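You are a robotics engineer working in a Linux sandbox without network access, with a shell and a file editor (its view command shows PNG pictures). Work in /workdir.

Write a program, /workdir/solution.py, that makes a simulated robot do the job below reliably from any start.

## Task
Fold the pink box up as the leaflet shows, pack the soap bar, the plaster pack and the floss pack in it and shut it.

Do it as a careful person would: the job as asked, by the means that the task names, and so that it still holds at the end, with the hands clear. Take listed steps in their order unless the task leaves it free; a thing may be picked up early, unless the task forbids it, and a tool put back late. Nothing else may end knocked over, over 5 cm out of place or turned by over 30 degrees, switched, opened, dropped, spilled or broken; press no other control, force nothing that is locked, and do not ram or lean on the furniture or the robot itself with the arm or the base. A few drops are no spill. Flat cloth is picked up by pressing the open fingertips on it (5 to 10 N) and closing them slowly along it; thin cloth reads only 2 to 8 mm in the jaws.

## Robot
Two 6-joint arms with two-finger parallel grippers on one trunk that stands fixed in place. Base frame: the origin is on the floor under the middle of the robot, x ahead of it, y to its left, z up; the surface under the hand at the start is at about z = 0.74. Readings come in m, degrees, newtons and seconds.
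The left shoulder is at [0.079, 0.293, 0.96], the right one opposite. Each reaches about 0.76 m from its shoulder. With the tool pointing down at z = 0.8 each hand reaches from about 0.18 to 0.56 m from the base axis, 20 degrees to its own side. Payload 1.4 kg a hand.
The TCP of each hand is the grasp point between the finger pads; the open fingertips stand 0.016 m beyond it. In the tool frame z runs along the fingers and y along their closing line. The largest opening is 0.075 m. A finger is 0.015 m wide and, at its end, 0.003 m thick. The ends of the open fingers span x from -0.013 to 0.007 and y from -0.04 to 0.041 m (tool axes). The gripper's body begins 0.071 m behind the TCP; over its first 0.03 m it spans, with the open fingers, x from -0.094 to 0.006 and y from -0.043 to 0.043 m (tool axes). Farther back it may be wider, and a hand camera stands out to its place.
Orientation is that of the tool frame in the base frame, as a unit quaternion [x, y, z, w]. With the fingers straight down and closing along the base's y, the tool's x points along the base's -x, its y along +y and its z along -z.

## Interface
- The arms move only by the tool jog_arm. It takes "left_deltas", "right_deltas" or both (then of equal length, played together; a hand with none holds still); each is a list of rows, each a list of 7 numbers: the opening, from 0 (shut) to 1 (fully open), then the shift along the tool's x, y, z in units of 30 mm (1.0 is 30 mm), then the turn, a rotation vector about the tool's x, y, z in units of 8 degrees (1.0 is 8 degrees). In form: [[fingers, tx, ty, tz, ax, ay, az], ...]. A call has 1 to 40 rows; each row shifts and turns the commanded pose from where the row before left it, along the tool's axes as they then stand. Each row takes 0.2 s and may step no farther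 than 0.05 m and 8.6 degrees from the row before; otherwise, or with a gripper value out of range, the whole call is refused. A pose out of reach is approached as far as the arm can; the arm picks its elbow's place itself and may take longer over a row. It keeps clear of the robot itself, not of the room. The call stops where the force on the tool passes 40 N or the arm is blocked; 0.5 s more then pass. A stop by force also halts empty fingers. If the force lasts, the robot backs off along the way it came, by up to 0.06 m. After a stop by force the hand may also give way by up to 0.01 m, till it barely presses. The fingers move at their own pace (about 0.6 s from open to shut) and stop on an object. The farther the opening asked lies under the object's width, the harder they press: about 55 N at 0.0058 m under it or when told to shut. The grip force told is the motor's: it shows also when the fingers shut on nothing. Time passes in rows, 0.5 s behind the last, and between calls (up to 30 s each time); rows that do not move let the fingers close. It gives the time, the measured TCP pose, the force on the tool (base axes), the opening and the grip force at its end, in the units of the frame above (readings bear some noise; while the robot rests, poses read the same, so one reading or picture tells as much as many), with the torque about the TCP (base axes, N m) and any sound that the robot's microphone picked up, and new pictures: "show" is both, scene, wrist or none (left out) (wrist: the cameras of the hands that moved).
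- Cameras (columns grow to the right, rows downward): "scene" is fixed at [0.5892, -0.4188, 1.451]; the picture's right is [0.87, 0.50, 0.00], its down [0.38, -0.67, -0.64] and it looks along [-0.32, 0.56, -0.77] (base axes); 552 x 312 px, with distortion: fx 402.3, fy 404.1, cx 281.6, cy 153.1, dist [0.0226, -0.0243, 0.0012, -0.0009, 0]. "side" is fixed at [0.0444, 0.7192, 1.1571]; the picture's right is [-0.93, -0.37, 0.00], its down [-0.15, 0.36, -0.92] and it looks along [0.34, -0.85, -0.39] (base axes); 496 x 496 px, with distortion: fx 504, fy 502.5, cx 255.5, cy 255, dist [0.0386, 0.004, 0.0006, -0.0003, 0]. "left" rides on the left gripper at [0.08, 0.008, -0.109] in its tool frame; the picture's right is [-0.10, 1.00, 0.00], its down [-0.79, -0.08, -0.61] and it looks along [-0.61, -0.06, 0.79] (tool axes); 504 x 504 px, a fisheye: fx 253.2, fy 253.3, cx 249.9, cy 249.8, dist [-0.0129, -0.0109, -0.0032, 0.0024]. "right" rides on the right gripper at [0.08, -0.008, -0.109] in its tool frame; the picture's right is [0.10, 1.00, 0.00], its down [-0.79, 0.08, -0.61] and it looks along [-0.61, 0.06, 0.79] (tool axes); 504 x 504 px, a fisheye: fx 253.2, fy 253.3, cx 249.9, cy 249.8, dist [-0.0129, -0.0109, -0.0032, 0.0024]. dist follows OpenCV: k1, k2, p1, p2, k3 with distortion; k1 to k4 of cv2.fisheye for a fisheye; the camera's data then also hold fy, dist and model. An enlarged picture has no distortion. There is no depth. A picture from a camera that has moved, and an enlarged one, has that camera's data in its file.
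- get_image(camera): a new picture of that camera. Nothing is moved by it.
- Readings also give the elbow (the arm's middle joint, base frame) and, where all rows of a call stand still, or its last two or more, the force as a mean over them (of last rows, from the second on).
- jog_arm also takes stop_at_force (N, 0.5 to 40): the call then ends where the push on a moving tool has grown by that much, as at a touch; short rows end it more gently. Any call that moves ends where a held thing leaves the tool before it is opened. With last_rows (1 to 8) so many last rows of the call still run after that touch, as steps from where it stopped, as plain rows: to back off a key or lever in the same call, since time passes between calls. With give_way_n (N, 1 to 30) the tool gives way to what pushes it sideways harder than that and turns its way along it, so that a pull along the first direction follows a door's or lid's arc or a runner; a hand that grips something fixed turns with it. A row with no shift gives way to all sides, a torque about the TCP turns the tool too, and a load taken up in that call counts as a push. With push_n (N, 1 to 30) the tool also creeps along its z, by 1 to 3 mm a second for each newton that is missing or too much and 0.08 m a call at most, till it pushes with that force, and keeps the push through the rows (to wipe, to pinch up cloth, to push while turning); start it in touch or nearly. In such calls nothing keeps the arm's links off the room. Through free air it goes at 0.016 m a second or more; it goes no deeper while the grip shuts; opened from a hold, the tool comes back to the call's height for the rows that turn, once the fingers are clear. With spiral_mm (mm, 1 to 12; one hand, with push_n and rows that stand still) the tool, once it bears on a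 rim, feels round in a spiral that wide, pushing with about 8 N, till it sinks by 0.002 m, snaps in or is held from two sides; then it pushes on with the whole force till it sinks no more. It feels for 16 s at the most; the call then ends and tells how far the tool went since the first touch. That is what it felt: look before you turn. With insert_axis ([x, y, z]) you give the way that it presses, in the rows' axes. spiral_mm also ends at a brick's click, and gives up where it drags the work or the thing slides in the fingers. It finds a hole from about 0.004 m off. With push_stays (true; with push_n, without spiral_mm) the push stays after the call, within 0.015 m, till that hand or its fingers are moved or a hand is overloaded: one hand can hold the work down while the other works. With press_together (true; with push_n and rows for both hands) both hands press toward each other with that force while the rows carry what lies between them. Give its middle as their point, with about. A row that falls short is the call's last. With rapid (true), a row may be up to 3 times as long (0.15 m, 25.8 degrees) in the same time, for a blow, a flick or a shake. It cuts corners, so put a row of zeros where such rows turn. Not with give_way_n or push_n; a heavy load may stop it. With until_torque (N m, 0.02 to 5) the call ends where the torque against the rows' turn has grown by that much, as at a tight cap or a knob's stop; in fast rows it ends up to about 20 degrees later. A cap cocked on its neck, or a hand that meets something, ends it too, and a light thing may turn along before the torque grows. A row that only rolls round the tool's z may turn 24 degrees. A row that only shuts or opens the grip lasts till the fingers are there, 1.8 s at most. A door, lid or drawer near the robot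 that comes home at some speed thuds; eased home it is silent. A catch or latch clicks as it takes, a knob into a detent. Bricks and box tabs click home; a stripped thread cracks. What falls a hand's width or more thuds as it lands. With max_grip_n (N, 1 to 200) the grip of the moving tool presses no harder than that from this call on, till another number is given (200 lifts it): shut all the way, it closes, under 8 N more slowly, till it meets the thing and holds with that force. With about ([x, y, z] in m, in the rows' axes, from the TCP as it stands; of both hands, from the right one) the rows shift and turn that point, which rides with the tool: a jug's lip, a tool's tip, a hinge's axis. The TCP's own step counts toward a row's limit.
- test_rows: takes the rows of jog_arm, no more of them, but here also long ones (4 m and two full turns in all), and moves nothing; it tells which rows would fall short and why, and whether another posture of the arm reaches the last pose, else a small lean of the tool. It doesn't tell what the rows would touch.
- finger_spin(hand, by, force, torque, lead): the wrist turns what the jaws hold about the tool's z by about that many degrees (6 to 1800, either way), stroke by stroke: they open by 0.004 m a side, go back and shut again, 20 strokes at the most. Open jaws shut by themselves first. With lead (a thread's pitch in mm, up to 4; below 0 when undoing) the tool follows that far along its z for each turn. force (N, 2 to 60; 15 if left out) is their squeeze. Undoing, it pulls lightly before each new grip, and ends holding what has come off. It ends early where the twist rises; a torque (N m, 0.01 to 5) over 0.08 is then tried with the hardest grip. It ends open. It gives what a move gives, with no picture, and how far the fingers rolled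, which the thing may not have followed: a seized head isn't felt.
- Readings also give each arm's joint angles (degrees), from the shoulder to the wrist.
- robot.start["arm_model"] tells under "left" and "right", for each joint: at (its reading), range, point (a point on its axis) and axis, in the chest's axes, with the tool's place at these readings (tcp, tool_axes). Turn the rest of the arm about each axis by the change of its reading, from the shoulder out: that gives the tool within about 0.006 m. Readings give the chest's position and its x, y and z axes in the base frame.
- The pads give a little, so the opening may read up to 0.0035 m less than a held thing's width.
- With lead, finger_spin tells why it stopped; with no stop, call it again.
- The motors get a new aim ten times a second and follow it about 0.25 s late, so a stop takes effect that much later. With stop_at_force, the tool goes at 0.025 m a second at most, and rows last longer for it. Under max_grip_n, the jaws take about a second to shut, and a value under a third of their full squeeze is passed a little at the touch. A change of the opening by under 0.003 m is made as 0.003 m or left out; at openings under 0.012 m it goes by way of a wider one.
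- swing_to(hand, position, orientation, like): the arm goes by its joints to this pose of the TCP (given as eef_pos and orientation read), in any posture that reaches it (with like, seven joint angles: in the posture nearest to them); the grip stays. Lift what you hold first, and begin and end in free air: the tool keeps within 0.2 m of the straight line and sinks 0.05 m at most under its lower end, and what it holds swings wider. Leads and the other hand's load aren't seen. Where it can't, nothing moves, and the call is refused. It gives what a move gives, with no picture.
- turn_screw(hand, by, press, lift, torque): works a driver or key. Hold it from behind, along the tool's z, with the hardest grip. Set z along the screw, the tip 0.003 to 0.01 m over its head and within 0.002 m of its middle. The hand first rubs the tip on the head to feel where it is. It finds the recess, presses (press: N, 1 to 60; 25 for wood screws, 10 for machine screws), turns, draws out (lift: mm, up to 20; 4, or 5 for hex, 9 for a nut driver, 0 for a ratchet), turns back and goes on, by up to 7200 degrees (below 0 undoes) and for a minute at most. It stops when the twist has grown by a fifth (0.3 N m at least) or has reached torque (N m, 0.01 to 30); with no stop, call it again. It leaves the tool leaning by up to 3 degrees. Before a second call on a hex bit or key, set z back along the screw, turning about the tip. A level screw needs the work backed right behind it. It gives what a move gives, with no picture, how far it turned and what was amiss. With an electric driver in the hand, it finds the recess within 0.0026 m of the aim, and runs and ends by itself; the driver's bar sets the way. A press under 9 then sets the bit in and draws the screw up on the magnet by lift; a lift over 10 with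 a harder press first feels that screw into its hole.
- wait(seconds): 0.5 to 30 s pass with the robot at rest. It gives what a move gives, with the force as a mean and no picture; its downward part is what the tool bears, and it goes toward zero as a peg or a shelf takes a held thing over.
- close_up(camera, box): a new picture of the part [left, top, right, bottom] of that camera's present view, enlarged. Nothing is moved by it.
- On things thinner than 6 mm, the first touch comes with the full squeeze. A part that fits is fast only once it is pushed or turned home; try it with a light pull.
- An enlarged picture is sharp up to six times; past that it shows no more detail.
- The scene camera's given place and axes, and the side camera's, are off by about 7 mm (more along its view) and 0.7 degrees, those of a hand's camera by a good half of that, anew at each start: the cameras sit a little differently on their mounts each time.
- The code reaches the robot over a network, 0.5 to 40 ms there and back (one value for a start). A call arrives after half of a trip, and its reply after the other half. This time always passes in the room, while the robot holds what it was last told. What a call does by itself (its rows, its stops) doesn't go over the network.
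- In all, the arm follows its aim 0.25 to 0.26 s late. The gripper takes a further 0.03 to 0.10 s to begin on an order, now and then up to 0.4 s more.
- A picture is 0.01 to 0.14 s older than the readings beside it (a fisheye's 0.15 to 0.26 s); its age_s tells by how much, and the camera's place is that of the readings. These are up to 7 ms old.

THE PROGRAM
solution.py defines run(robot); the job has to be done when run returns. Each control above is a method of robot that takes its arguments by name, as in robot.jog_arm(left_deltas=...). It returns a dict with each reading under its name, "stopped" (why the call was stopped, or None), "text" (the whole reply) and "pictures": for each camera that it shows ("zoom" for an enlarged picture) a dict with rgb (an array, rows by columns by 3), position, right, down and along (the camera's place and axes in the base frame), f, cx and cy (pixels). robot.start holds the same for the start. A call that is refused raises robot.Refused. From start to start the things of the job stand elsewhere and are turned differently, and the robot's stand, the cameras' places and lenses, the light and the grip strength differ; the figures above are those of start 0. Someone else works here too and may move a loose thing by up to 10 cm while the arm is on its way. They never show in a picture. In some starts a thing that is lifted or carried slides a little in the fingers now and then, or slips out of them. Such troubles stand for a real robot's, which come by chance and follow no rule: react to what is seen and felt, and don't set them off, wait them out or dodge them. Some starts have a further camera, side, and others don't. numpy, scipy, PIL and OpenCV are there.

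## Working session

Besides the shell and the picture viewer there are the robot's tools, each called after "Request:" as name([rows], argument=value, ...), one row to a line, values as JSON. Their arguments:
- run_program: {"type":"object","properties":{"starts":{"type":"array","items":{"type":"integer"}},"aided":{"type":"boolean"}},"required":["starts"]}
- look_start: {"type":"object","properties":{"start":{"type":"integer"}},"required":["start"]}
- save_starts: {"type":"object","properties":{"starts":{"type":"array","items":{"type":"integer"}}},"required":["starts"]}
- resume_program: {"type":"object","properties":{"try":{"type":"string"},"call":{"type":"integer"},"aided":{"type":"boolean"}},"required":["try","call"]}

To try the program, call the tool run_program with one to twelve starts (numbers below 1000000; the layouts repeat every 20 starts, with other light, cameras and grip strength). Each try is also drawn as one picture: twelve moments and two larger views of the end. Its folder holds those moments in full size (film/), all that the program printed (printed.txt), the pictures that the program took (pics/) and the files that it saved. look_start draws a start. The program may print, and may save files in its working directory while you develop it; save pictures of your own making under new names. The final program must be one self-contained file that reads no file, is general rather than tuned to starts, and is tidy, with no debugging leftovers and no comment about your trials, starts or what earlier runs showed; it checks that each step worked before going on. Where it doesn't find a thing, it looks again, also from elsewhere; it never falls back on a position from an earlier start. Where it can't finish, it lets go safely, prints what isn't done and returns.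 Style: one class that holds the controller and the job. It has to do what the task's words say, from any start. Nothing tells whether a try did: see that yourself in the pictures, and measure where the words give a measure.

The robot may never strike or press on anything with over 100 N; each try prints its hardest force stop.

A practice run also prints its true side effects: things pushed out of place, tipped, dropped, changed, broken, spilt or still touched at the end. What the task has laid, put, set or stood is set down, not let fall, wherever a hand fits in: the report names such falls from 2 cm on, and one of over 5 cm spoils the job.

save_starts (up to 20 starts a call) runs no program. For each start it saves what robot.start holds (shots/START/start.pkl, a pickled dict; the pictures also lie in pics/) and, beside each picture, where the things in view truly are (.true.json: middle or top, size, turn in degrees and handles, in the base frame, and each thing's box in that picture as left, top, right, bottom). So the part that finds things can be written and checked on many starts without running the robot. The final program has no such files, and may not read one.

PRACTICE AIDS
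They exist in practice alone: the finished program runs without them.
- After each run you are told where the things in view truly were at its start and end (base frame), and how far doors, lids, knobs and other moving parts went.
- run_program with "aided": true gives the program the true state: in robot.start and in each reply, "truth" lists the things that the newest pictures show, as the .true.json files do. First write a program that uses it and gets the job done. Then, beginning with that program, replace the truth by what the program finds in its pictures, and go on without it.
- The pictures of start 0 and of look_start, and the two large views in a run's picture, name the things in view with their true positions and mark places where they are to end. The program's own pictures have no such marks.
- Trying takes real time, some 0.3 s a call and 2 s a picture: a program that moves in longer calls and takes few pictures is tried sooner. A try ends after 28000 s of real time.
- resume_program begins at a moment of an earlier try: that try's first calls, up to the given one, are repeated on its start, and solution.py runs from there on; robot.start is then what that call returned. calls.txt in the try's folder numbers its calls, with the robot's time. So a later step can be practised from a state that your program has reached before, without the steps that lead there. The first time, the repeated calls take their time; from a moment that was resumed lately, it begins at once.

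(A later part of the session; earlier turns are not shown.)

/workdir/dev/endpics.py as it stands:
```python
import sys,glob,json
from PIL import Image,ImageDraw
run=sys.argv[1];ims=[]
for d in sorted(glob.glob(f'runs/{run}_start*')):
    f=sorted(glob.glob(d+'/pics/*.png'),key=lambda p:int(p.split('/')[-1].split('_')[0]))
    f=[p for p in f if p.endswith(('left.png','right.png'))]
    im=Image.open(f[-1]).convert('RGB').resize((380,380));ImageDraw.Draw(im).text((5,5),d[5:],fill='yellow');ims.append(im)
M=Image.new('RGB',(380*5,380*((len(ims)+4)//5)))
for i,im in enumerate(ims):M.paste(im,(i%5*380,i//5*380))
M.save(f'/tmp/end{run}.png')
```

View /tmp/end109.png

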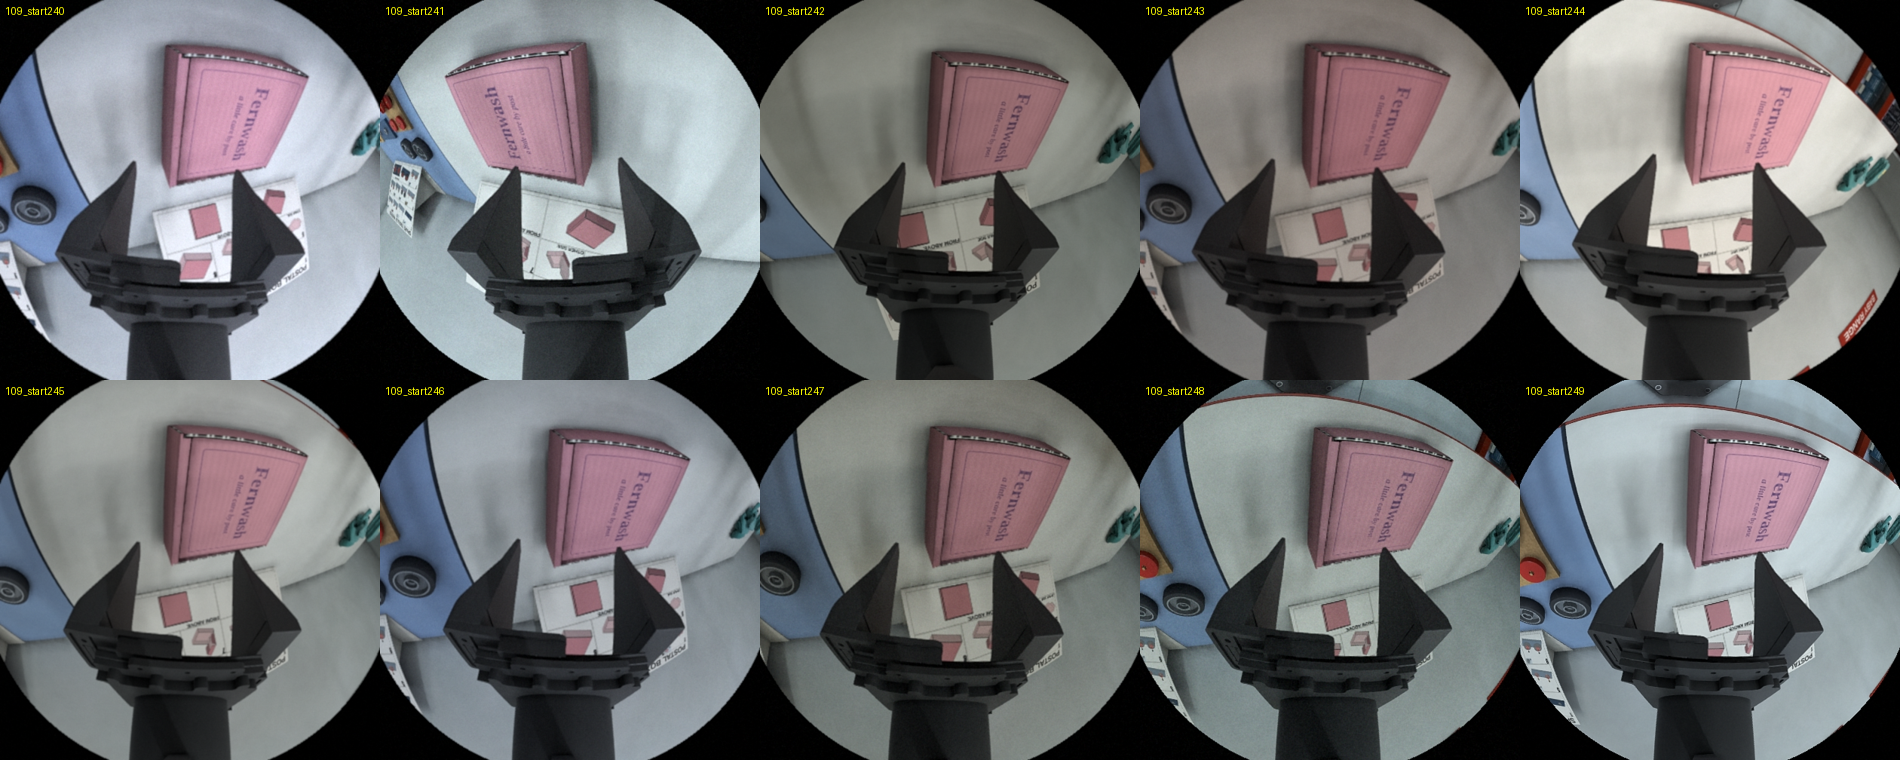

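Request:
run_program(starts=[250,251,252,253,254,255,256,257,258,259])

```text
start 250: the program ran to its end; ended at 1126 s after 686 calls; force stops 0; side effects: none; picture: runs/110_start250/film.png
truly, at the start (base frame, m): pink box middle [0.356, -0.039, 0.741], turned 28.0 degrees; soap bar middle [0.549, 0.044, 0.75], turned -102.0 degrees; pink box inside top [0.356, -0.038, 0.743], turned 28.0 degrees; plaster pack middle [0.561, -0.1, 0.749], turned -90.0 degrees; floss pack middle [0.492, -0.272, 0.749], turned 1.0 degrees; pink box left front ear middle [0.309, -0.186, 0.741], turned to -0.0 degrees (shut 90.0, open 0.0); pink box inner wall middle [0.432, -0.182, 0.741], turned to -0.0 degrees (shut 90.0, open 0.0); pink box wall top middle [0.419, -0.158, 0.741], turned to -0.0 degrees (shut 90.0, open 0.0); pink box front wall middle [0.406, -0.133, 0.741], turned to -0.0 degrees (shut 90.0, open 0.0); pink box back wall middle [0.306, 0.054, 0.741], turned to -0.0 degrees (shut 90.0, open 0.0); pink box lid middle [0.259, 0.144, 0.741], turned to -0.0 degrees (shut 90.0, open 0.0); pink box left back ear middle [0.209, 0.002, 0.741], turned to 0.0 degrees (shut 90.0, open 0.0); pink box left lid wing middle [0.168, 0.099, 0.741], turned to 0.0 degrees (shut 90.0, open 0.0); pink box left side middle [0.258, -0.092, 0.741], turned to 0.0 degrees (shut 90.0, open 0.0); pink box right back ear middle [0.405, 0.106, 0.741], turned to 0.0 degrees (shut 90.0, open 0.0); pink box right lid wing middle [0.346, 0.194, 0.741], turned to 0.0 degrees (shut 90.0, open 0.0)
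truly, at the end (base frame, m): pink box middle [0.361, -0.04, 0.741], turned 5.0 degrees; soap bar middle [0.353, 0.0, 0.753], turned 4.0 degrees; pink box inside top [0.361, -0.038, 0.743], turned 5.0 degrees; plaster pack middle [0.329, -0.071, 0.752], turned -176.0 degrees; floss pack middle [0.401, -0.065, 0.752], turned 6.0 degrees; thread guard middle [0.287, -0.537, 0.762], turned 0.0 degrees; thread guard middle [0.373, -0.537, 0.756], turned 0.0 degrees; teal t-shirt middle [0.445, 0.513, 0.762], its own corners (two of the hem, then the upper outer ends) [[0.389, 0.467, 0.756], [0.392, 0.499, 0.741], [0.448, 0.484, 0.741], [0.391, 0.616, 0.741]], the middle of its top edge [0.479, 0.528, 0.744], 23% lying open; guard board middle [0.33, -0.58, 0.752], turned -90.0 degrees; thread guard middle [0.287, -0.623, 0.762], turned 0.0 degrees; spare wheel middle [0.49, -0.52, 0.752], turned 0.0 degrees; thread guard middle [0.373, -0.623, 0.756], turned 0.0 degrees; pink box wall top middle [0.368, -0.118, 0.791], turned to 82.3 degrees (shut 90.0, open 0.0); pink box left front ear middle [0.31, -0.123, 0.766], turned to 89.6 degrees (shut 90.0, open 0.0); pink box front wall middle [0.368, -0.122, 0.766], turned to 89.5 degrees (shut 90.0, open 0.0); pink box inner wall middle [0.367, -0.115, 0.767], turned to 96.8 degrees (shut 90.0, open 0.0)
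truly, parts that move: pink box left front ear turns from 90 (shut) to 0 (open) degrees: -0 at the start, -4.2 to 161.8 on the way, 89.6 at the end; pink box inner wall turns from 90 (shut) to 0 (open) degrees: -0 at the start, -0.1 to 127.8 on the way, 96.8 at the end; pink box wall top turns from 90 (shut) to 0 (open) degrees: -0 at the start, -0.2 to 84.4 on the way, 82.3 at the end; pink box front wall turns from 90 (shut) to 0 (open) degrees: -0 at the start, -0.1 to 90.7 on the way, 89.5 at the end; pink box back wall turns from 90 (shut) to 0 (open) degrees: -0 at the start, -1.7 to 90.7 on the way, 87.6 at the end; pink box lid turns from 90 (shut) to 0 (open) degrees: -0 at the start, -8.1 to 94.9 on the way, 94.9 at the end; pink box left back ear turns from 90 (shut) to 0 (open) degrees: 0 at the start, -4.2 to 164.8 on the way, 89.7 at the end; pink box left lid wing turns from 90 (shut) to 0 (open) degrees: 0 at the start, 0 to 154.9 on the way, 90.5 at the end
The box is folded, packed and shut.

start 251: the program ran to its end; ended at 1194 s after 716 calls; force stops 1, the hardest at 40 N; side effects: none; picture: runs/110_start251/film.png
truly, at the start (base frame, m): pink box middle [0.471, 0.019, 0.741], turned 14.0 degrees; soap bar middle [0.65, 0.125, 0.75], turned -75.0 degrees; pink box inside top [0.471, 0.021, 0.743], turned 14.0 degrees; plaster pack middle [0.661, -0.05, 0.749], turned -90.0 degrees; floss pack middle [0.617, -0.254, 0.749], turned 51.0 degrees; pink box left front ear middle [0.389, -0.112, 0.741], turned to -0.0 degrees (shut 90.0, open 0.0); pink box left back ear middle [0.338, 0.095, 0.741], turned to 0.0 degrees (shut 90.0, open 0.0); pink box left lid wing middle [0.322, 0.199, 0.741], turned to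 0.0 degrees (shut 90.0, open 0.0); pink box inner wall middle [0.51, -0.138, 0.741], turned to 0.0 degrees (shut 90.0, open 0.0); pink box wall top middle [0.504, -0.111, 0.741], turned to -0.0 degrees (shut 90.0, open 0.0); pink box left side middle [0.363, -0.008, 0.741], turned to 0.0 degrees (shut 90.0, open 0.0); pink box front wall middle [0.497, -0.084, 0.741], turned to -0.0 degrees (shut 90.0, open 0.0); pink box back wall middle [0.445, 0.122, 0.741], turned to -0.0 degrees (shut 90.0, open 0.0); pink box lid middle [0.421, 0.22, 0.741], turned to 0.0 degrees (shut 90.0, open 0.0); pink box lid flap middle [0.398, 0.314, 0.741], turned to 0.0 degrees (shut 90.0, open 0.0); pink box right back ear middle [0.553, 0.148, 0.741], turned to 0.0 degrees (shut 90.0, open 0.0)
truly, at the end (base frame, m): pink box middle [0.411, -0.042, 0.741], turned 12.0 degrees; soap bar middle [0.398, -0.002, 0.753], turned 11.0 degrees; pink box inside top [0.41, -0.04, 0.743], turned 12.0 degrees; plaster pack middle [0.376, -0.078, 0.752], turned -166.0 degrees; floss pack middle [0.45, -0.062, 0.752], turned 12.0 degrees; thread guard middle [0.387, -0.487, 0.762], turned 0.0 degrees; thread guard middle [0.387, -0.573, 0.762], turned 0.0 degrees; thread guard middle [0.473, -0.487, 0.756], turned 0.0 degrees; guard board middle [0.43, -0.53, 0.752], turned -90.0 degrees; thread guard middle [0.473, -0.573, 0.756], turned 0.0 degrees; pink box left front ear middle [0.371, -0.131, 0.766], turned to 89.6 degrees (shut 90.0, open 0.0); pink box wall top middle [0.427, -0.119, 0.791], turned to 79.5 degrees (shut 90.0, open 0.0); pink box front wall middle [0.427, -0.122, 0.766], turned to 89.5 degrees (shut 90.0, open 0.0); pink box inner wall middle [0.426, -0.115, 0.768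], turned to 99.5 degrees (shut 90.0, open 0.0); pink box lid flap middle [0.425, -0.111, 0.764], turned to 84.9 degrees (shut 90.0, open 0.0); teal t-shirt middle [0.545, 0.563, 0.762], its own corners (two of the hem, then the upper outer ends) [[0.489, 0.517, 0.756], [0.492, 0.549, 0.741], [0.548, 0.534, 0.741], [0.491, 0.666, 0.741]], the middle of its top edge [0.579, 0.578, 0.744], 23% lying open
truly, parts that move: pink box left front ear turns from 90 (shut) to 0 (open) degrees: -0 at the start, -5.2 to 166.7 on the way, 89.6 at the end; pink box left back ear turns from 90 (shut) to 0 (open) degrees: 0 at the start, -5.2 to 162.4 on the way, 89.8 at the end; pink box left lid wing turns from 90 (shut) to 0 (open) degrees: 0 at the start, 0 to 154.7 on the way, 90.1 at the end; pink box inner wall turns from 90 (shut) to 0 (open) degrees: 0 at the start, -0.1 to 126.4 on the way, 99.5 at the end; pink box wall top turns from 90 (shut) to 0 (open) degrees: -0 at the start, -0.2 to 81.3 on the way, 79.5 at the end; pink box left side turns from 90 (shut) to 0 (open) degrees: 0 at the start, 0 to 137.1 on the way, 89.7 at the end; pink box front wall turns from 90 (shut) to 0 (open) degrees: -0 at the start, -0.1 to 90.6 on the way, 89.5 at the end; pink box back wall turns from 90 (shut) to 0 (open) degrees: -0 at the start, -1.6 to 90.7 on the way, 87.6 at the end
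The box is folded, packed and shut.

start 252: the program ran to its end; ended at 1111 s after 720 calls; force stops 2, the hardest at 40 N; side effects: none; picture: runs/110_start252/film.png
truly, at the start (base frame, m): pink box middle [0.296, -0.041, 0.741], turned -4.0 degrees; soap bar middle [0.505, 0.155, 0.75], turned -89.0 degrees; pink box inside top [0.296, -0.039, 0.743], turned -4.0 degrees; plaster pack middle [0.479, 0.058, 0.749], turned -95.0 degrees; floss pack middle [0.494, -0.128, 0.749], turned -88.0 degrees; teal t-shirt middle [0.395, 0.613, 0.762], its own corners (two of the hem, then the upper outer ends) [[0.339, 0.567, 0.756], [0.342, 0.599, 0.741], [0.398, 0.584, 0.741], [0.341, 0.716, 0.741]], the middle of its top edge [0.429, 0.628, 0.744], 23% lying open; pink box front wall middle [0.289, -0.147, 0.741], turned to -0.0 degrees (shut 90.0, open 0.0); pink box wall top middle [0.287, -0.175, 0.741], turned to -0.0 degrees (shut 90.0, open 0.0); pink box inner wall middle [0.285, -0.202, 0.741], turned to 0.0 degrees (shut 90.0, open 0.0); pink box right front ear middle [0.399, -0.156, 0.741], turned to -0.0 degrees (shut 90.0, open 0.0); pink box right side middle [0.407, -0.049, 0.741], turned to 0.0 degrees (shut 90.0, open 0.0); pink box left front ear middle [0.178, -0.14, 0.741], turned to -0.0 degrees (shut 90.0, open 0.0); pink box left side middle [0.185, -0.033, 0.741], turned to 0.0 degrees (shut 90.0, open 0.0); pink box back wall middle [0.304, 0.065, 0.741], turned to -0.0 degrees (shut 90.0, open 0.0); pink box right back ear middle [0.415, 0.057, 0.741], turned to 0.0 degrees (shut 90.0, open 0.0); pink box left back ear middle [0.193, 0.073, 0.741], turned to 0.0 degrees (shut 90.0, open 0.0)
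truly, at the end (base frame, m): pink box middle [0.347, -0.045, 0.741], turned 2.0 degrees; soap bar middle [0.344, -0.003, 0.753], turned 2.0 degrees; pink box inside top [0.347, -0.043, 0.743], turned 2.0 degrees; plaster pack middle [0.314, -0.07, 0.752], turned 1.0 degrees; floss pack middle [0.384, -0.073, 0.752], turned -178.0 degrees; thread guard middle [0.323, -0.437, 0.756], turned 0.0 degrees; thread guard middle [0.237, -0.437, 0.762], turned 0.0 degrees; guard board middle [0.28, -0.48, 0.752], turned -90.0 degrees; thread guard middle [0.323, -0.523, 0.756], turned 0.0 degrees; thread guard middle [0.237, -0.523, 0.762], turned 0.0 degrees; spare wheel middle [0.44, -0.42, 0.752], turned 0.0 degrees; spare wheel middle [0.44, -0.545, 0.752], turned 0.0 degrees; teal t-shirt middle [0.395, 0.613, 0.762], its own corners (two of the hem, then the upper outer ends) [[0.339, 0.567, 0.756], [0.342, 0.599, 0.741], [0.398, 0.584, 0.741], [0.341, 0.716, 0.741]], the middle of its top edge [0.429, 0.628, 0.744], 23% lying open; pink box wall top middle [0.349, -0.124, 0.791], turned to 80.4 degrees (shut 90.0, open 0.0); pink box left front ear middle [0.292, -0.125, 0.766], turned to 89.6 degrees (shut 90.0, open 0.0); pink box front wall middle [0.349, -0.127, 0.766], turned to 89.5 degrees (shut 90.0, open 0.0)
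truly, parts that move: pink box front wall turns from 90 (shut) to 0 (open) degrees: -0 at the start, -0.1 to 90.8 on the way, 89.5 at the end; pink box wall top turns from 90 (shut) to 0 (open) degrees: -0 at the start, -0.6 to 81.2 on the way, 80.4 at the end; pink box inner wall turns from 90 (shut) to 0 (open) degrees: 0 at the start, -0.1 to 125.2 on the way, 98.7 at the end; pink box right front ear turns from 90 (shut) to 0 (open) degrees: -0 at the start, -2.3 to 166.8 on the way, 89.6 at the end; pink box right side turns from 90 (shut) to 0 (open) degrees: 0 at the start, 0 to 135.5 on the way, 90.4 at the end; pink box left front ear turns from 90 (shut) to 0 (open) degrees: -0 at the start, -5.3 to 164.5 on the way, 89.6 at the end; pink box left side turns from 90 (shut) to 0 (open) degrees: 0 at the start, 0 to 137.1 on the way, 89.7 at the end; pink box back wall turns from 90 (shut) to 0 (open) degrees: -0 at the start, -1.8 to 90.6 on the way, 87.6 at the end
The box is folded, packed and shut.

start 253: the program ran to its end; ended at 1211 s after 712 calls; force stops 0; side effects: none; picture: runs/110_start253/film.png
truly, at the start (base frame, m): pink box middle [0.444, -0.187, 0.741], turned 15.0 degrees; soap bar middle [0.65, 0.018, 0.75], turned -101.0 degrees; pink box inside top [0.444, -0.185, 0.743], turned 15.0 degrees; plaster pack middle [0.644, 0.134, 0.749], turned 22.0 degrees; floss pack middle [0.633, -0.109, 0.749], turned -99.0 degrees; pink box left side middle [0.337, -0.217, 0.741], turned to 0.0 degrees (shut 90.0, open 0.0); pink box left back ear middle [0.309, -0.115, 0.741], turned to 0.0 degrees (shut 90.0, open 0.0); pink box back wall middle [0.416, -0.085, 0.741], turned to -0.0 degrees (shut 90.0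, open 0.0); pink box left front ear middle [0.366, -0.32, 0.741], turned to -0.0 degrees (shut 90.0, open 0.0); pink box front wall middle [0.472, -0.29, 0.741], turned to -0.0 degrees (shut 90.0, open 0.0); teal t-shirt middle [0.545, 0.513, 0.762], its own corners (two of the hem, then the upper outer ends) [[0.489, 0.467, 0.756], [0.492, 0.499, 0.741], [0.548, 0.484, 0.741], [0.491, 0.616, 0.741]], the middle of its top edge [0.579, 0.528, 0.744], 23% lying open; pink box left lid wing middle [0.291, -0.011, 0.741], turned to 0.0 degrees (shut 90.0, open 0.0); pink box wall top middle [0.48, -0.316, 0.741], turned to -0.0 degrees (shut 90.0, open 0.0); pink box lid middle [0.389, 0.013, 0.741], turned to -0.0 degrees (shut 90.0, open 0.0); pink box right side middle [0.551, -0.158, 0.741], turned to 0.0 degrees (shut 90.0, open 0.0); pink box inner wall middle [0.487, -0.343, 0.741], turned to -0.0 degrees (shut 90.0, open 0.0)
truly, at the end (base frame, m): pink box middle [0.397, -0.038, 0.741], turned 12.0 degrees; soap bar middle [0.385, 0.003, 0.753], turned 14.0 degrees; pink box inside top [0.397, -0.037, 0.743], turned 12.0 degrees; plaster pack middle [0.368, -0.067, 0.752], turned 13.0 degrees; floss pack middle [0.441, -0.058, 0.752], turned -78.0 degrees; thread guard middle [0.387, -0.537, 0.762], turned 0.0 degrees; thread guard middle [0.473, -0.537, 0.756], turned 0.0 degrees; guard board middle [0.43, -0.58, 0.752], turned -90.0 degrees; thread guard middle [0.387, -0.623, 0.762], turned 0.0 degrees; pink box left front ear middle [0.358, -0.127, 0.766], turned to 89.6 degrees (shut 90.0, open 0.0); pink box wall top middle [0.414, -0.115, 0.791], turned to 79.8 degrees (shut 90.0, open 0.0); pink box front wall middle [0.415, -0.118, 0.766], turned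 to 89.5 degrees (shut 90.0, open 0.0); teal t-shirt middle [0.545, 0.513, 0.762], its own corners (two of the hem, then the upper outer ends) [[0.489, 0.467, 0.756], [0.492, 0.499, 0.741], [0.548, 0.484, 0.741], [0.491, 0.616, 0.741]], the middle of its top edge [0.579, 0.528, 0.744], 23% lying open; pink box inner wall middle [0.413, -0.111, 0.768], turned to 99.3 degrees (shut 90.0, open 0.0); thread guard middle [0.473, -0.623, 0.756], turned 0.0 degrees; pink box lid flap middle [0.412, -0.107, 0.764], turned to 84.8 degrees (shut 90.0, open 0.0)
truly, parts that move: pink box left side turns from 90 (shut) to 0 (open) degrees: 0 at the start, 0 to 137.4 on the way, 89.7 at the end; pink box left back ear turns from 90 (shut) to 0 (open) degrees: 0 at the start, -5.9 to 160.4 on the way, 89.7 at the end; pink box back wall turns from 90 (shut) to 0 (open) degrees: -0 at the start, -1.6 to 90.7 on the way, 87.6 at the end; pink box left front ear turns from 90 (shut) to 0 (open) degrees: -0 at the start, -5.9 to 165.6 on the way, 89.6 at the end; pink box front wall turns from 90 (shut) to 0 (open) degrees: -0 at the start, -0.1 to 90.8 on the way, 89.5 at the end; pink box left lid wing turns from 90 (shut) to 0 (open) degrees: 0 at the start, 0 to 154.4 on the way, 90.1 at the end; pink box wall top turns from 90 (shut) to 0 (open) degrees: -0 at the start, -0.3 to 81.3 on the way, 79.8 at the end; pink box lid turns from 90 (shut) to 0 (open) degrees: -0 at the start, -8.1 to 94.9 on the way, 94.9 at the end
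The box is folded, packed and shut.

start 254: the program ran to its end; ended at 1090 s after 683 calls; force stops 1, the hardest at 40 N; side effects: none; picture: runs/110_start254/film.png
truly, at the start (base frame, m): pink box middle [0.302, -0.099, 0.741], turned -3.0 degrees; soap bar middle [0.496, 0.018, 0.75], turned -110.0 degrees; pink box inside top [0.302, -0.097, 0.743], turned -3.0 degrees; plaster pack middle [0.5, -0.128, 0.749], turned -101.0 degrees; floss pack middle [0.496, -0.24, 0.749], turned -105.0 degrees; pink box back wall middle [0.309, 0.008, 0.741], turned to -0.0 degrees (shut 90.0, open 0.0); pink box lid middle [0.315, 0.108, 0.741], turned to 0.0 degrees (shut 90.0, open 0.0); pink box left back ear middle [0.198, 0.014, 0.741], turned to 0.0 degrees (shut 90.0, open 0.0); pink box left lid wing middle [0.214, 0.118, 0.741], turned to 0.0 degrees (shut 90.0, open 0.0); pink box right lid wing middle [0.416, 0.105, 0.741], turned to 0.0 degrees (shut 90.0, open 0.0); pink box lid flap middle [0.321, 0.205, 0.741], turned to 0.0 degrees (shut 90.0, open 0.0); pink box right back ear middle [0.419, 0.0, 0.741], turned to 0.0 degrees (shut 90.0, open 0.0); pink box left side middle [0.191, -0.092, 0.741], turned to 0.0 degrees (shut 90.0, open 0.0); pink box inner wall middle [0.292, -0.26, 0.741], turned to 0.0 degrees (shut 90.0, open 0.0); pink box wall top middle [0.294, -0.232, 0.741], turned to -0.0 degrees (shut 90.0, open 0.0); pink box front wall middle [0.296, -0.205, 0.741], turned to -0.0 degrees (shut 90.0, open 0.0)
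truly, at the end (base frame, m): pink box middle [0.341, -0.057, 0.741], turned 4.0 degrees; soap bar middle [0.334, -0.018, 0.753], turned 4.0 degrees; pink box inside top [0.341, -0.056, 0.743], turned 4.0 degrees; plaster pack middle [0.31, -0.086, 0.752], turned -175.0 degrees; floss pack middle [0.378, -0.082, 0.752], turned -177.0 degrees; thread guard middle [0.323, -0.537, 0.756], turned 0.0 degrees; thread guard middle [0.237, -0.537, 0.762], turned 0.0 degrees; teal t-shirt middle [0.395, 0.513, 0.762], its own corners (two of the hem, then the upper outer ends) [[0.339, 0.467, 0.756], [0.342, 0.499, 0.741], [0.398, 0.484, 0.741], [0.341, 0.616, 0.741]], the middle of its top edge [0.429, 0.528, 0.744], 23% lying open; spare wheel middle [0.44, -0.52, 0.752], turned 0.0 degrees; guard board middle [0.28, -0.58, 0.752], turned -90.0 degrees; thread guard middle [0.323, -0.623, 0.756], turned 0.0 degrees; thread guard middle [0.237, -0.623, 0.762], turned 0.0 degrees; pink box wall top middle [0.346, -0.136, 0.791], turned to 80.6 degrees (shut 90.0, open 0.0); pink box left front ear middle [0.289, -0.14, 0.766], turned to 89.6 degrees (shut 90.0, open 0.0); pink box front wall middle [0.347, -0.139, 0.766], turned to 89.5 degrees (shut 90.0, open 0.0); pink box inner wall middle [0.346, -0.132, 0.767], turned to 98.4 degrees (shut 90.0, open 0.0)
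truly, parts that move: pink box back wall turns from 90 (shut) to 0 (open) degrees: -0 at the start, -1.7 to 90.7 on the way, 87.6 at the end; pink box lid turns from 90 (shut) to 0 (open) degrees: 0 at the start, -4.4 to 94.8 on the way, 94.8 at the end; pink box left back ear turns from 90 (shut) to 0 (open) degrees: 0 at the start, -5.3 to 161.5 on the way, 90.2 at the end; pink box left lid wing turns from 90 (shut) to 0 (open) degrees: 0 at the start, 0 to 154.6 on the way, 90.7 at the end; pink box right lid wing turns from 90 (shut) to 0 (open) degrees: 0 at the start, 0 to 156.6 on the way, 91.8 at the end; pink box lid flap turns from 90 (shut) to 0 (open) degrees: 0 at the start, -9.7 to 110.6 on the way, 84.9 at the end; pink box right back ear turns from 90 (shut) to 0 (open) degrees: 0 at the start, -2.9 to 166.5 on the way, 89.8 at the end; pink box left side turns from 90 (shut) to 0 (open) degrees: 0 at the start, 0 to 137.1 on the way, 89.7 at the end
The box is folded, packed and shut.

start 255: the program ran to its end; ended at 1222 s after 754 calls; force stops 0; side effects: none; picture: runs/110_start255/film.png
truly, at the start (base frame, m): pink box middle [0.427, -0.083, 0.741], turned 4.0 degrees; soap bar middle [0.649, 0.071, 0.75], turned -92.0 degrees; pink box inside top [0.427, -0.081, 0.743], turned 4.0 degrees; plaster pack middle [0.625, -0.111, 0.749], turned -117.0 degrees; floss pack middle [0.577, -0.261, 0.749], turned -77.0 degrees; pink box left front ear middle [0.324, -0.197, 0.741], turned to -0.0 degrees (shut 90.0, open 0.0); pink box left back ear middle [0.309, 0.015, 0.741], turned to 0.0 degrees (shut 90.0, open 0.0); pink box left lid wing middle [0.312, 0.12, 0.741], turned to 0.0 degrees (shut 90.0,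 open 0.0); pink box wall top middle [0.436, -0.216, 0.741], turned to -0.0 degrees (shut 90.0, open 0.0); pink box front wall middle [0.434, -0.189, 0.741], turned to -0.0 degrees (shut 90.0, open 0.0); pink box inner wall middle [0.438, -0.244, 0.741], turned to 0.0 degrees (shut 90.0, open 0.0); pink box left side middle [0.316, -0.09, 0.741], turned to 0.0 degrees (shut 90.0, open 0.0); pink box back wall middle [0.42, 0.023, 0.741], turned to -0.0 degrees (shut 90.0, open 0.0); pink box lid middle [0.413, 0.124, 0.741], turned to 0.0 degrees (shut 90.0, open 0.0); pink box right front ear middle [0.545, -0.182, 0.741], turned to -0.0 degrees (shut 90.0, open 0.0); pink box lid flap middle [0.406, 0.22, 0.741], turned to 0.0 degrees (shut 90.0, open 0.0)
truly, at the end (base frame, m): pink box middle [0.404, -0.043, 0.741], turned 11.0 degrees; soap bar middle [0.393, 0.001, 0.753], turned 10.0 degrees; pink box inside top [0.404, -0.041, 0.743], turned 11.0 degrees; plaster pack middle [0.371, -0.08, 0.752], turned -167.0 degrees; floss pack middle [0.443, -0.063, 0.752], turned 12.0 degrees; thread guard middle [0.387, -0.537, 0.762], turned 0.0 degrees; thread guard middle [0.473, -0.537, 0.756], turned 0.0 degrees; guard board middle [0.43, -0.58, 0.752], turned -90.0 degrees; thread guard middle [0.387, -0.623, 0.762], turned 0.0 degrees; pink box left front ear middle [0.363, -0.131, 0.766], turned to 89.6 degrees (shut 90.0, open 0.0); pink box wall top middle [0.419, -0.12, 0.791], turned to 82.5 degrees (shut 90.0, open 0.0); teal t-shirt middle [0.545, 0.513, 0.762], its own corners (two of the hem, then the upper outer ends) [[0.489, 0.467, 0.756], [0.492, 0.499, 0.741], [0.548, 0.484, 0.741], [0.491, 0.616, 0.741]], the middle of its top edge [0.579,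 0.528, 0.744], 23% lying open; pink box front wall middle [0.42, -0.123, 0.766], turned to 89.5 degrees (shut 90.0, open 0.0); pink box inner wall middle [0.419, -0.116, 0.767], turned to 96.6 degrees (shut 90.0, open 0.0); thread guard middle [0.473, -0.623, 0.756], turned 0.0 degrees; pink box lid flap middle [0.418, -0.111, 0.764], turned to 85.0 degrees (shut 90.0, open 0.0)
truly, parts that move: pink box left front ear turns from 90 (shut) to 0 (open) degrees: -0 at the start, -5 to 165.5 on the way, 89.6 at the end; pink box left back ear turns from 90 (shut) to 0 (open) degrees: 0 at the start, -5 to 166.3 on the way, 89.9 at the end; pink box left lid wing turns from 90 (shut) to 0 (open) degrees: 0 at the start, 0 to 154.9 on the way, 90 at the end; pink box wall top turns from 90 (shut) to 0 (open) degrees: -0 at the start, -0 to 83 on the way, 82.5 at the end; pink box front wall turns from 90 (shut) to 0 (open) degrees: -0 at the start, -0.2 to 90.6 on the way, 89.5 at the end; pink box inner wall turns from 90 (shut) to 0 (open) degrees: 0 at the start, 0 to 127.3 on the way, 96.6 at the end; pink box left side turns from 90 (shut) to 0 (open) degrees: 0 at the start, 0 to 137 on the way, 89.7 at the end; pink box back wall turns from 90 (shut) to 0 (open) degrees: -0 at the start, -1.6 to 90.7 on the way, 87.7 at the end
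The box is folded, packed and shut.

start 256: the program ran to its end; ended at 1101 s after 691 calls; force stops 0; side effects: none; picture: runs/110_start256/film.png
truly, at the start (base frame, m): pink box middle [0.351, 0.019, 0.741], turned 18.0 degrees; soap bar middle [0.552, 0.071, 0.75], turned -108.0 degrees; pink box inside top [0.351, 0.021, 0.743], turned 18.0 degrees; plaster pack middle [0.556, -0.09, 0.749], turned -88.0 degrees; floss pack middle [0.468, -0.211, 0.749], turned -110.0 degrees; pink box back wall middle [0.319, 0.121, 0.741], turned to -0.0 degrees (shut 90.0, open 0.0); pink box lid middle [0.288, 0.217, 0.741], turned to -0.0 degrees (shut 90.0, open 0.0); pink box left front ear middle [0.278, -0.117, 0.741], turned to -0.0 degrees (shut 90.0, open 0.0); pink box left back ear middle [0.213, 0.086, 0.741], turned to 0.0 degrees (shut 90.0, open 0.0); pink box left lid wing middle [0.191, 0.189, 0.741], turned to 0.0 degrees (shut 90.0, open 0.0); pink box right back ear middle [0.425, 0.154, 0.741], turned to 0.0 degrees (shut 90.0, open 0.0); pink box right lid wing middle [0.383, 0.251, 0.741], turned to 0.0 degrees (shut 90.0, open 0.0); pink box inner wall middle [0.401, -0.135, 0.741], turned to -0.0 degrees (shut 90.0, open 0.0); pink box wall top middle [0.392, -0.108, 0.741], turned to -0.0 degrees (shut 90.0, open 0.0); pink box front wall middle [0.384, -0.082, 0.741], turned to -0.0 degrees (shut 90.0, open 0.0); pink box left side middle [0.245, -0.015, 0.741], turned to 0.0 degrees (shut 90.0, open 0.0)
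truly, at the end (base frame, m): pink box middle [0.355, -0.048, 0.741], turned 5.0 degrees; soap bar middle [0.347, -0.009, 0.753], turned 5.0 degrees; pink box inside top [0.355, -0.046, 0.743], turned 5.0 degrees; plaster pack middle [0.326, -0.079, 0.752], turned -175.0 degrees; floss pack middle [0.393, -0.074, 0.752], turned -175.0 degrees; thread guard middle [0.287, -0.487, 0.762], turned 0.0 degrees; thread guard middle [0.373, -0.487, 0.756], turned 0.0 degrees; guard board middle [0.33, -0.53, 0.752], turned -90.0 degrees; thread guard middle [0.287, -0.573, 0.762], turned 0.0 degrees; thread guard middle [0.373, -0.573, 0.756], turned 0.0 degrees; spare wheel middle [0.49, -0.47, 0.752], turned 0.0 degrees; teal t-shirt middle [0.445, 0.563, 0.762], its own corners (two of the hem, then the upper outer ends) [[0.389, 0.517, 0.756], [0.392, 0.549, 0.741], [0.448, 0.534, 0.741], [0.391, 0.666, 0.741]], the middle of its top edge [0.479, 0.578, 0.744], 23% lying open; pink box wall top middle [0.362, -0.126, 0.791], turned to 80.7 degrees (shut 90.0, open 0.0); pink box left front ear middle [0.305, -0.131, 0.766], turned to 89.6 degrees (shut 90.0, open 0.0); pink box front wall middle [0.362, -0.129, 0.766], turned to 89.5 degrees (shut 90.0, open 0.0); pink box inner wall middle [0.361, -0.122, 0.767], turned to 98.3 degrees (shut 90.0, open 0.0)
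truly, parts that move: pink box back wall turns from 90 (shut) to 0 (open) degrees: -0 at the start, -1.6 to 90.8 on the way, 87.6 at the end; pink box lid turns from 90 (shut) to 0 (open) degrees: -0 at the start, -3.8 to 94.9 on the way, 94.9 at the end; pink box left front ear turns from 90 (shut) to 0 (open) degrees: -0 at the start, -5.5 to 163.6 on the way, 89.6 at the end; pink box left back ear turns from 90 (shut) to 0 (open) degrees: 0 at the start, -5.5 to 162.9 on the way, 89.7 at the end; pink box left lid wing turns from 90 (shut) to 0 (open) degrees: 0 at the start, 0 to 154.4 on the way, 90.2 at the end; pink box right back ear turns from 90 (shut) to 0 (open) degrees: 0 at the start, -1.7 to 169.1 on the way, 89.5 at the end; pink box right lid wing turns from 90 (shut) to 0 (open) degrees: 0 at the start, 0 to 156.4 on the way, 91.3 at the end; pink box inner wall turns from 90 (shut) to 0 (open) degrees: -0 at the start, -0.1 to 126.2 on the way, 98.3 at the end
The box is folded, packed and shut.

start 257: the program ran to its end; ended at 1106 s after 697 calls; force stops 0; side effects: none; picture: runs/110_start257/film.png
truly, at the start (base frame, m): pink box middle [0.322, -0.004, 0.741], turned 10.0 degrees; soap bar middle [0.502, 0.074, 0.75], turned -99.0 degrees; pink box inside top [0.322, -0.002, 0.743], turned 10.0 degrees; plaster pack middle [0.51, -0.026, 0.749], turned -94.0 degrees; floss pack middle [0.47, -0.231, 0.749], turned -68.0 degrees; pink box inner wall middle [0.349, -0.163, 0.741], turned to 0.0 degrees (shut 90.0, open 0.0); pink box wall top middle [0.345, -0.136, 0.741], turned to -0.0 degrees (shut 90.0, open 0.0); pink box front wall middle [0.34, -0.109, 0.741], turned to -0.0 degrees (shut 90.0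, open 0.0); pink box back wall middle [0.304, 0.101, 0.741], turned to -0.0 degrees (shut 90.0, open 0.0); pink box left back ear middle [0.195, 0.081, 0.741], turned to 0.0 degrees (shut 90.0, open 0.0); pink box left front ear middle [0.231, -0.129, 0.741], turned to -0.0 degrees (shut 90.0, open 0.0); pink box left side middle [0.212, -0.023, 0.741], turned to 0.0 degrees (shut 90.0, open 0.0); pink box lid middle [0.287, 0.2, 0.741], turned to 0.0 degrees (shut 90.0, open 0.0); pink box left lid wing middle [0.187, 0.186, 0.741], turned to 0.0 degrees (shut 90.0, open 0.0); pink box right front ear middle [0.45, -0.091, 0.741], turned to -0.0 degrees (shut 90.0, open 0.0); pink box right back ear middle [0.413, 0.119, 0.741], turned to 0.0 degrees (shut 90.0, open 0.0)
truly, at the end (base frame, m): pink box middle [0.343, -0.043, 0.741], turned 4.0 degrees; soap bar middle [0.335, 0.0, 0.753], turned 5.0 degrees; pink box inside top [0.343, -0.041, 0.743], turned 4.0 degrees; plaster pack middle [0.311, -0.074, 0.752], turned -175.0 degrees; floss pack middle [0.382, -0.069, 0.752], turned 5.0 degrees; thread guard middle [0.323, -0.487, 0.756], turned 0.0 degrees; thread guard middle [0.237, -0.487, 0.762], turned 0.0 degrees; guard board middle [0.28, -0.53, 0.752], turned -90.0 degrees; spare wheel middle [0.44, -0.47, 0.752], turned 0.0 degrees; thread guard middle [0.323, -0.573, 0.756], turned 0.0 degrees; thread guard middle [0.237, -0.573, 0.762], turned 0.0 degrees; teal t-shirt middle [0.395, 0.563, 0.762], its own corners (two of the hem, then the upper outer ends) [[0.339, 0.517, 0.756], [0.342, 0.549, 0.741], [0.398, 0.534, 0.741], [0.341, 0.666, 0.741]], the middle of its top edge [0.429, 0.578, 0.744], 23% lying open; pink box wall top middle [0.349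, -0.121, 0.791], turned to 79.6 degrees (shut 90.0, open 0.0); spare wheel middle [0.44, -0.595, 0.752], turned 0.0 degrees; pink box left front ear middle [0.292, -0.125, 0.766], turned to 89.6 degrees (shut 90.0, open 0.0); pink box front wall middle [0.35, -0.124, 0.766], turned to 89.5 degrees (shut 90.0, open 0.0)
truly, parts that move: pink box inner wall turns from 90 (shut) to 0 (open) degrees: 0 at the start, -0.1 to 126.3 on the way, 99.4 at the end; pink box wall top turns from 90 (shut) to 0 (open) degrees: -0 at the start, -0.2 to 80.4 on the way, 79.6 at the end; pink box front wall turns from 90 (shut) to 0 (open) degrees: -0 at the start, -0.2 to 90.8 on the way, 89.5 at the end; pink box back wall turns from 90 (shut) to 0 (open) degrees: -0 at the start, -1.6 to 90.7 on the way, 87.6 at the end; pink box left back ear turns from 90 (shut) to 0 (open) degrees: 0 at the start, -1.4 to 164.7 on the way, 89.7 at the end; pink box left front ear turns from 90 (shut) to 0 (open) degrees: -0 at the start, -1.4 to 166.3 on the way, 89.6 at the end; pink box left side turns from 90 (shut) to 0 (open) degrees: 0 at the start, 0 to 134.9 on the way, 89.7 at the end; pink box lid turns from 90 (shut) to 0 (open) degrees: 0 at the start, -3.6 to 94.9 on the way, 94.9 at the end
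Mishap: the box is not where it was.
The box is folded, packed and shut.

start 258: the program ran to its end; ended at 1099 s after 701 calls; force stops 1, the hardest at 40 N; side effects: none; picture: runs/110_start258/film.png
truly, at the start (base frame, m): pink box middle [0.352, 0.038, 0.741], turned 6.0 degrees; soap bar middle [0.553, 0.132, 0.75], turned -90.0 degrees; pink box inside top [0.352, 0.039, 0.743], turned 6.0 degrees; plaster pack middle [0.556, 0.004, 0.749], turned -99.0 degrees; floss pack middle [0.537, -0.106, 0.749], turned -109.0 degrees; pink box wall top middle [0.366, -0.096, 0.741], turned to -0.0 degrees (shut 90.0, open 0.0); pink box front wall middle [0.363, -0.068, 0.741], turned to -0.0 degrees (shut 90.0, open 0.0); pink box inner wall middle [0.368, -0.123, 0.741], turned to 0.0 degrees (shut 90.0, open 0.0); pink box lid middle [0.33, 0.244, 0.741], turned to 0.0 degrees (shut 90.0, open 0.0); pink box left front ear middle [0.252, -0.081, 0.741], turned to -0.0 degrees (shut 90.0, open 0.0); pink box right lid wing middle [0.43, 0.257, 0.741], turned to 0.0 degrees (shut 90.0, open 0.0); pink box back wall middle [0.341, 0.143, 0.741], turned to -0.0 degrees (shut 90.0, open 0.0); pink box right back ear middle [0.451, 0.154, 0.741], turned to 0.0 degrees (shut 90.0, open 0.0); pink box lid flap middle [0.32, 0.34, 0.741], turned to 0.0 degrees (shut 90.0, open 0.0); pink box left lid wing middle [0.23, 0.237, 0.741], turned to 0.0 degrees (shut 90.0, open 0.0); pink box left side middle [0.241, 0.026, 0.741], turned to 0.0 degrees (shut 90.0, open 0.0)
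truly, at the end (base frame, m): pink box middle [0.365, -0.042, 0.741], turned 6.0 degrees; soap bar middle [0.354, -0.002, 0.753], turned 6.0 degrees; pink box inside top [0.365, -0.04, 0.743], turned 6.0 degrees; plaster pack middle [0.336, -0.073, 0.752], turned -173.0 degrees; floss pack middle [0.406, -0.065, 0.752], turned -173.0 degrees; thread guard middle [0.287, -0.437, 0.762], turned 0.0 degrees; thread guard middle [0.373, -0.437, 0.756], turned 0.0 degrees; guard board middle [0.33, -0.48, 0.752], turned -90.0 degrees; thread guard middle [0.287, -0.523, 0.762], turned 0.0 degrees; thread guard middle [0.373, -0.523, 0.756], turned 0.0 degrees; spare wheel middle [0.49, -0.42, 0.752], turned 0.0 degrees; spare wheel middle [0.49, -0.545, 0.752], turned 0.0 degrees; pink box wall top middle [0.374, -0.12, 0.791], turned to 77.9 degrees (shut 90.0, open 0.0); pink box left front ear middle [0.317, -0.126, 0.766], turned to 89.6 degrees (shut 90.0, open 0.0); pink box front wall middle [0.374, -0.123, 0.766], turned to 89.6 degrees (shut 90.0, open 0.0); teal t-shirt middle [0.445, 0.613, 0.762], its own corners (two of the hem, then the upper outer ends) [[0.389, 0.567, 0.756], [0.392, 0.599, 0.741], [0.448, 0.584, 0.741], [0.391, 0.716, 0.741]], the middle of its top edge [0.479, 0.628, 0.744], 23% lying open
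truly, parts that move: pink box wall top turns from 90 (shut) to 0 (open) degrees: -0 at the start, -0.2 to 81.3 on the way, 77.9 at the end; pink box front wall turns from 90 (shut) to 0 (open) degrees: -0 at the start, -0.1 to 90.8 on the way, 89.6 at the end; pink box inner wall turns from 90 (shut) to 0 (open) degrees: 0 at the start, -0.1 to 126.5 on the way, 101 at the end; pink box lid turns from 90 (shut) to 0 (open) degrees: 0 at the start, -6.2 to 94.9 on the way, 94.9 at the end; pink box left front ear turns from 90 (shut) to 0 (open) degrees: -0 at the start, -3.8 to 167 on the way, 89.6 at the end; pink box right lid wing turns from 90 (shut) to 0 (open) degrees: 0 at the start, -0.3 to 156.6 on the way, 91.4 at the end; pink box back wall turns from 90 (shut) to 0 (open) degrees: -0 at the start, -1.6 to 90.7 on the way, 87.6 at the end; pink box right back ear turns from 90 (shut) to 0 (open) degrees: 0 at the start, -1.8 to 166.5 on the way, 89.6 at the end
The box is folded, packed and shut.

start 259: the program ran to its end; ended at 1144 s after 719 calls; force stops 0; side effects: none; picture: runs/110_start259/film.png
truly, at the start (base frame, m): pink box middle [0.319, 0.059, 0.741], turned 11.0 degrees; soap bar middle [0.499, 0.205, 0.75], turned 111.0 degrees; pink box inside top [0.319, 0.061, 0.743], turned 11.0 degrees; plaster pack middle [0.512, 0.072, 0.749], turned -91.0 degrees; floss pack middle [0.508, -0.044, 0.749], turned -74.0 degrees; pink box left front ear middle [0.23, -0.067, 0.741], turned to -0.0 degrees (shut 90.0, open 0.0); pink box front wall middle [0.339, -0.045, 0.741], turned to -0.0 degrees (shut 90.0, open 0.0); pink box wall top middle [0.344, -0.073, 0.741], turned to -0.0 degrees (shut 90.0,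 open 0.0); pink box back wall middle [0.299, 0.164, 0.741], turned to -0.0 degrees (shut 90.0, open 0.0); pink box inner wall middle [0.349, -0.1, 0.741], turned to 0.0 degrees (shut 90.0, open 0.0); pink box left side middle [0.21, 0.038, 0.741], turned to 0.0 degrees (shut 90.0, open 0.0); pink box left back ear middle [0.19, 0.142, 0.741], turned to 0.0 degrees (shut 90.0, open 0.0); pink box lid middle [0.28, 0.263, 0.741], turned to 0.0 degrees (shut 90.0, open 0.0); pink box right back ear middle [0.408, 0.184, 0.741], turned to 0.0 degrees (shut 90.0, open 0.0); pink box left lid wing middle [0.18, 0.247, 0.741], turned to 0.0 degrees (shut 90.0, open 0.0); pink box right front ear middle [0.448, -0.025, 0.741], turned to -0.0 degrees (shut 90.0, open 0.0)
truly, at the end (base frame, m): pink box middle [0.339, -0.037, 0.741], turned 5.0 degrees; soap bar middle [0.333, 0.004, 0.753], turned -176.0 degrees; pink box inside top [0.339, -0.036, 0.743], turned 5.0 degrees; plaster pack middle [0.307, -0.063, 0.752], turned 4.0 degrees; floss pack middle [0.377, -0.064, 0.752], turned -174.0 degrees; thread guard middle [0.323, -0.387, 0.756], turned 0.0 degrees; thread guard middle [0.237, -0.387, 0.762], turned 0.0 degrees; thread guard middle [0.323, -0.473, 0.756], turned 0.0 degrees; guard board middle [0.28, -0.43, 0.752], turned -90.0 degrees; thread guard middle [0.237, -0.473, 0.762], turned 0.0 degrees; spare wheel middle [0.44, -0.37, 0.752], turned 0.0 degrees; spare wheel middle [0.44, -0.495, 0.752], turned 0.0 degrees; pink box wall top middle [0.346, -0.116, 0.791], turned to 78.7 degrees (shut 90.0, open 0.0); pink box left front ear middle [0.289, -0.121, 0.766], turned to 89.6 degrees (shut 90.0, open 0.0); pink box front wall middle [0.346, -0.119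, 0.766], turned to 89.5 degrees (shut 90.0, open 0.0); pink box inner wall middle [0.345, -0.112, 0.768], turned to 100.3 degrees (shut 90.0, open 0.0)
truly, parts that move: pink box left front ear turns from 90 (shut) to 0 (open) degrees: -0 at the start, -3.7 to 164.6 on the way, 89.6 at the end; pink box front wall turns from 90 (shut) to 0 (open) degrees: -0 at the start, -0.1 to 90.8 on the way, 89.5 at the end; pink box wall top turns from 90 (shut) to 0 (open) degrees: -0 at the start, -0.3 to 80.5 on the way, 78.7 at the end; pink box back wall turns from 90 (shut) to 0 (open) degrees: -0 at the start, -1.6 to 90.6 on the way, 87.6 at the end; pink box inner wall turns from 90 (shut) to 0 (open) degrees: 0 at the start, -0.1 to 126.6 on the way, 100.3 at the end; pink box left side turns from 90 (shut) to 0 (open) degrees: 0 at the start, 0 to 136.3 on the way, 89.6 at the end; pink box left back ear turns from 90 (shut) to 0 (open) degrees: 0 at the start, -3.6 to 163.1 on the way, 89.8 at the end; pink box lid turns from 90 (shut) to 0 (open) degrees: 0 at the start, -4.8 to 94.9 on the way, 94.9 at the end
The box is folded, packed and shut.
```

```bash
cd /workdir; cmp solution.py final_109.py && echo "solution.py is the tried build"; python3 dev/endpics.py 110; grep -nE "open\(|pickle|truth|start ?[0-9]|trial|TODO|debug" solution.py | head; grep -nE "^class |^def run|^import|^from" solution.py; grep -n "print(" solution.py; grep -n -iE "thud|fell|fall" runs/1{09,10}_start*/calls.txt | head -5
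```

```text
solution.py is the tried build
7:import re
8:from collections import namedtuple
9:from contextlib import suppress
10:from itertools import product, takewhile
12:import cv2
13:import numpy as np
14:from scipy.ndimage import map_coordinates
15:from scipy.spatial.transform import Rotation
147:class Failed(Exception):
431:class BoxPacker:
1999:def run(robot):
1974:                print(f"Mishap: {trouble}.")
1994:                print("Not done:", "; ".join(words for words, _, _ in steps[number:]) + ".")
1996:        print("The box is folded, packed and shut.")
```

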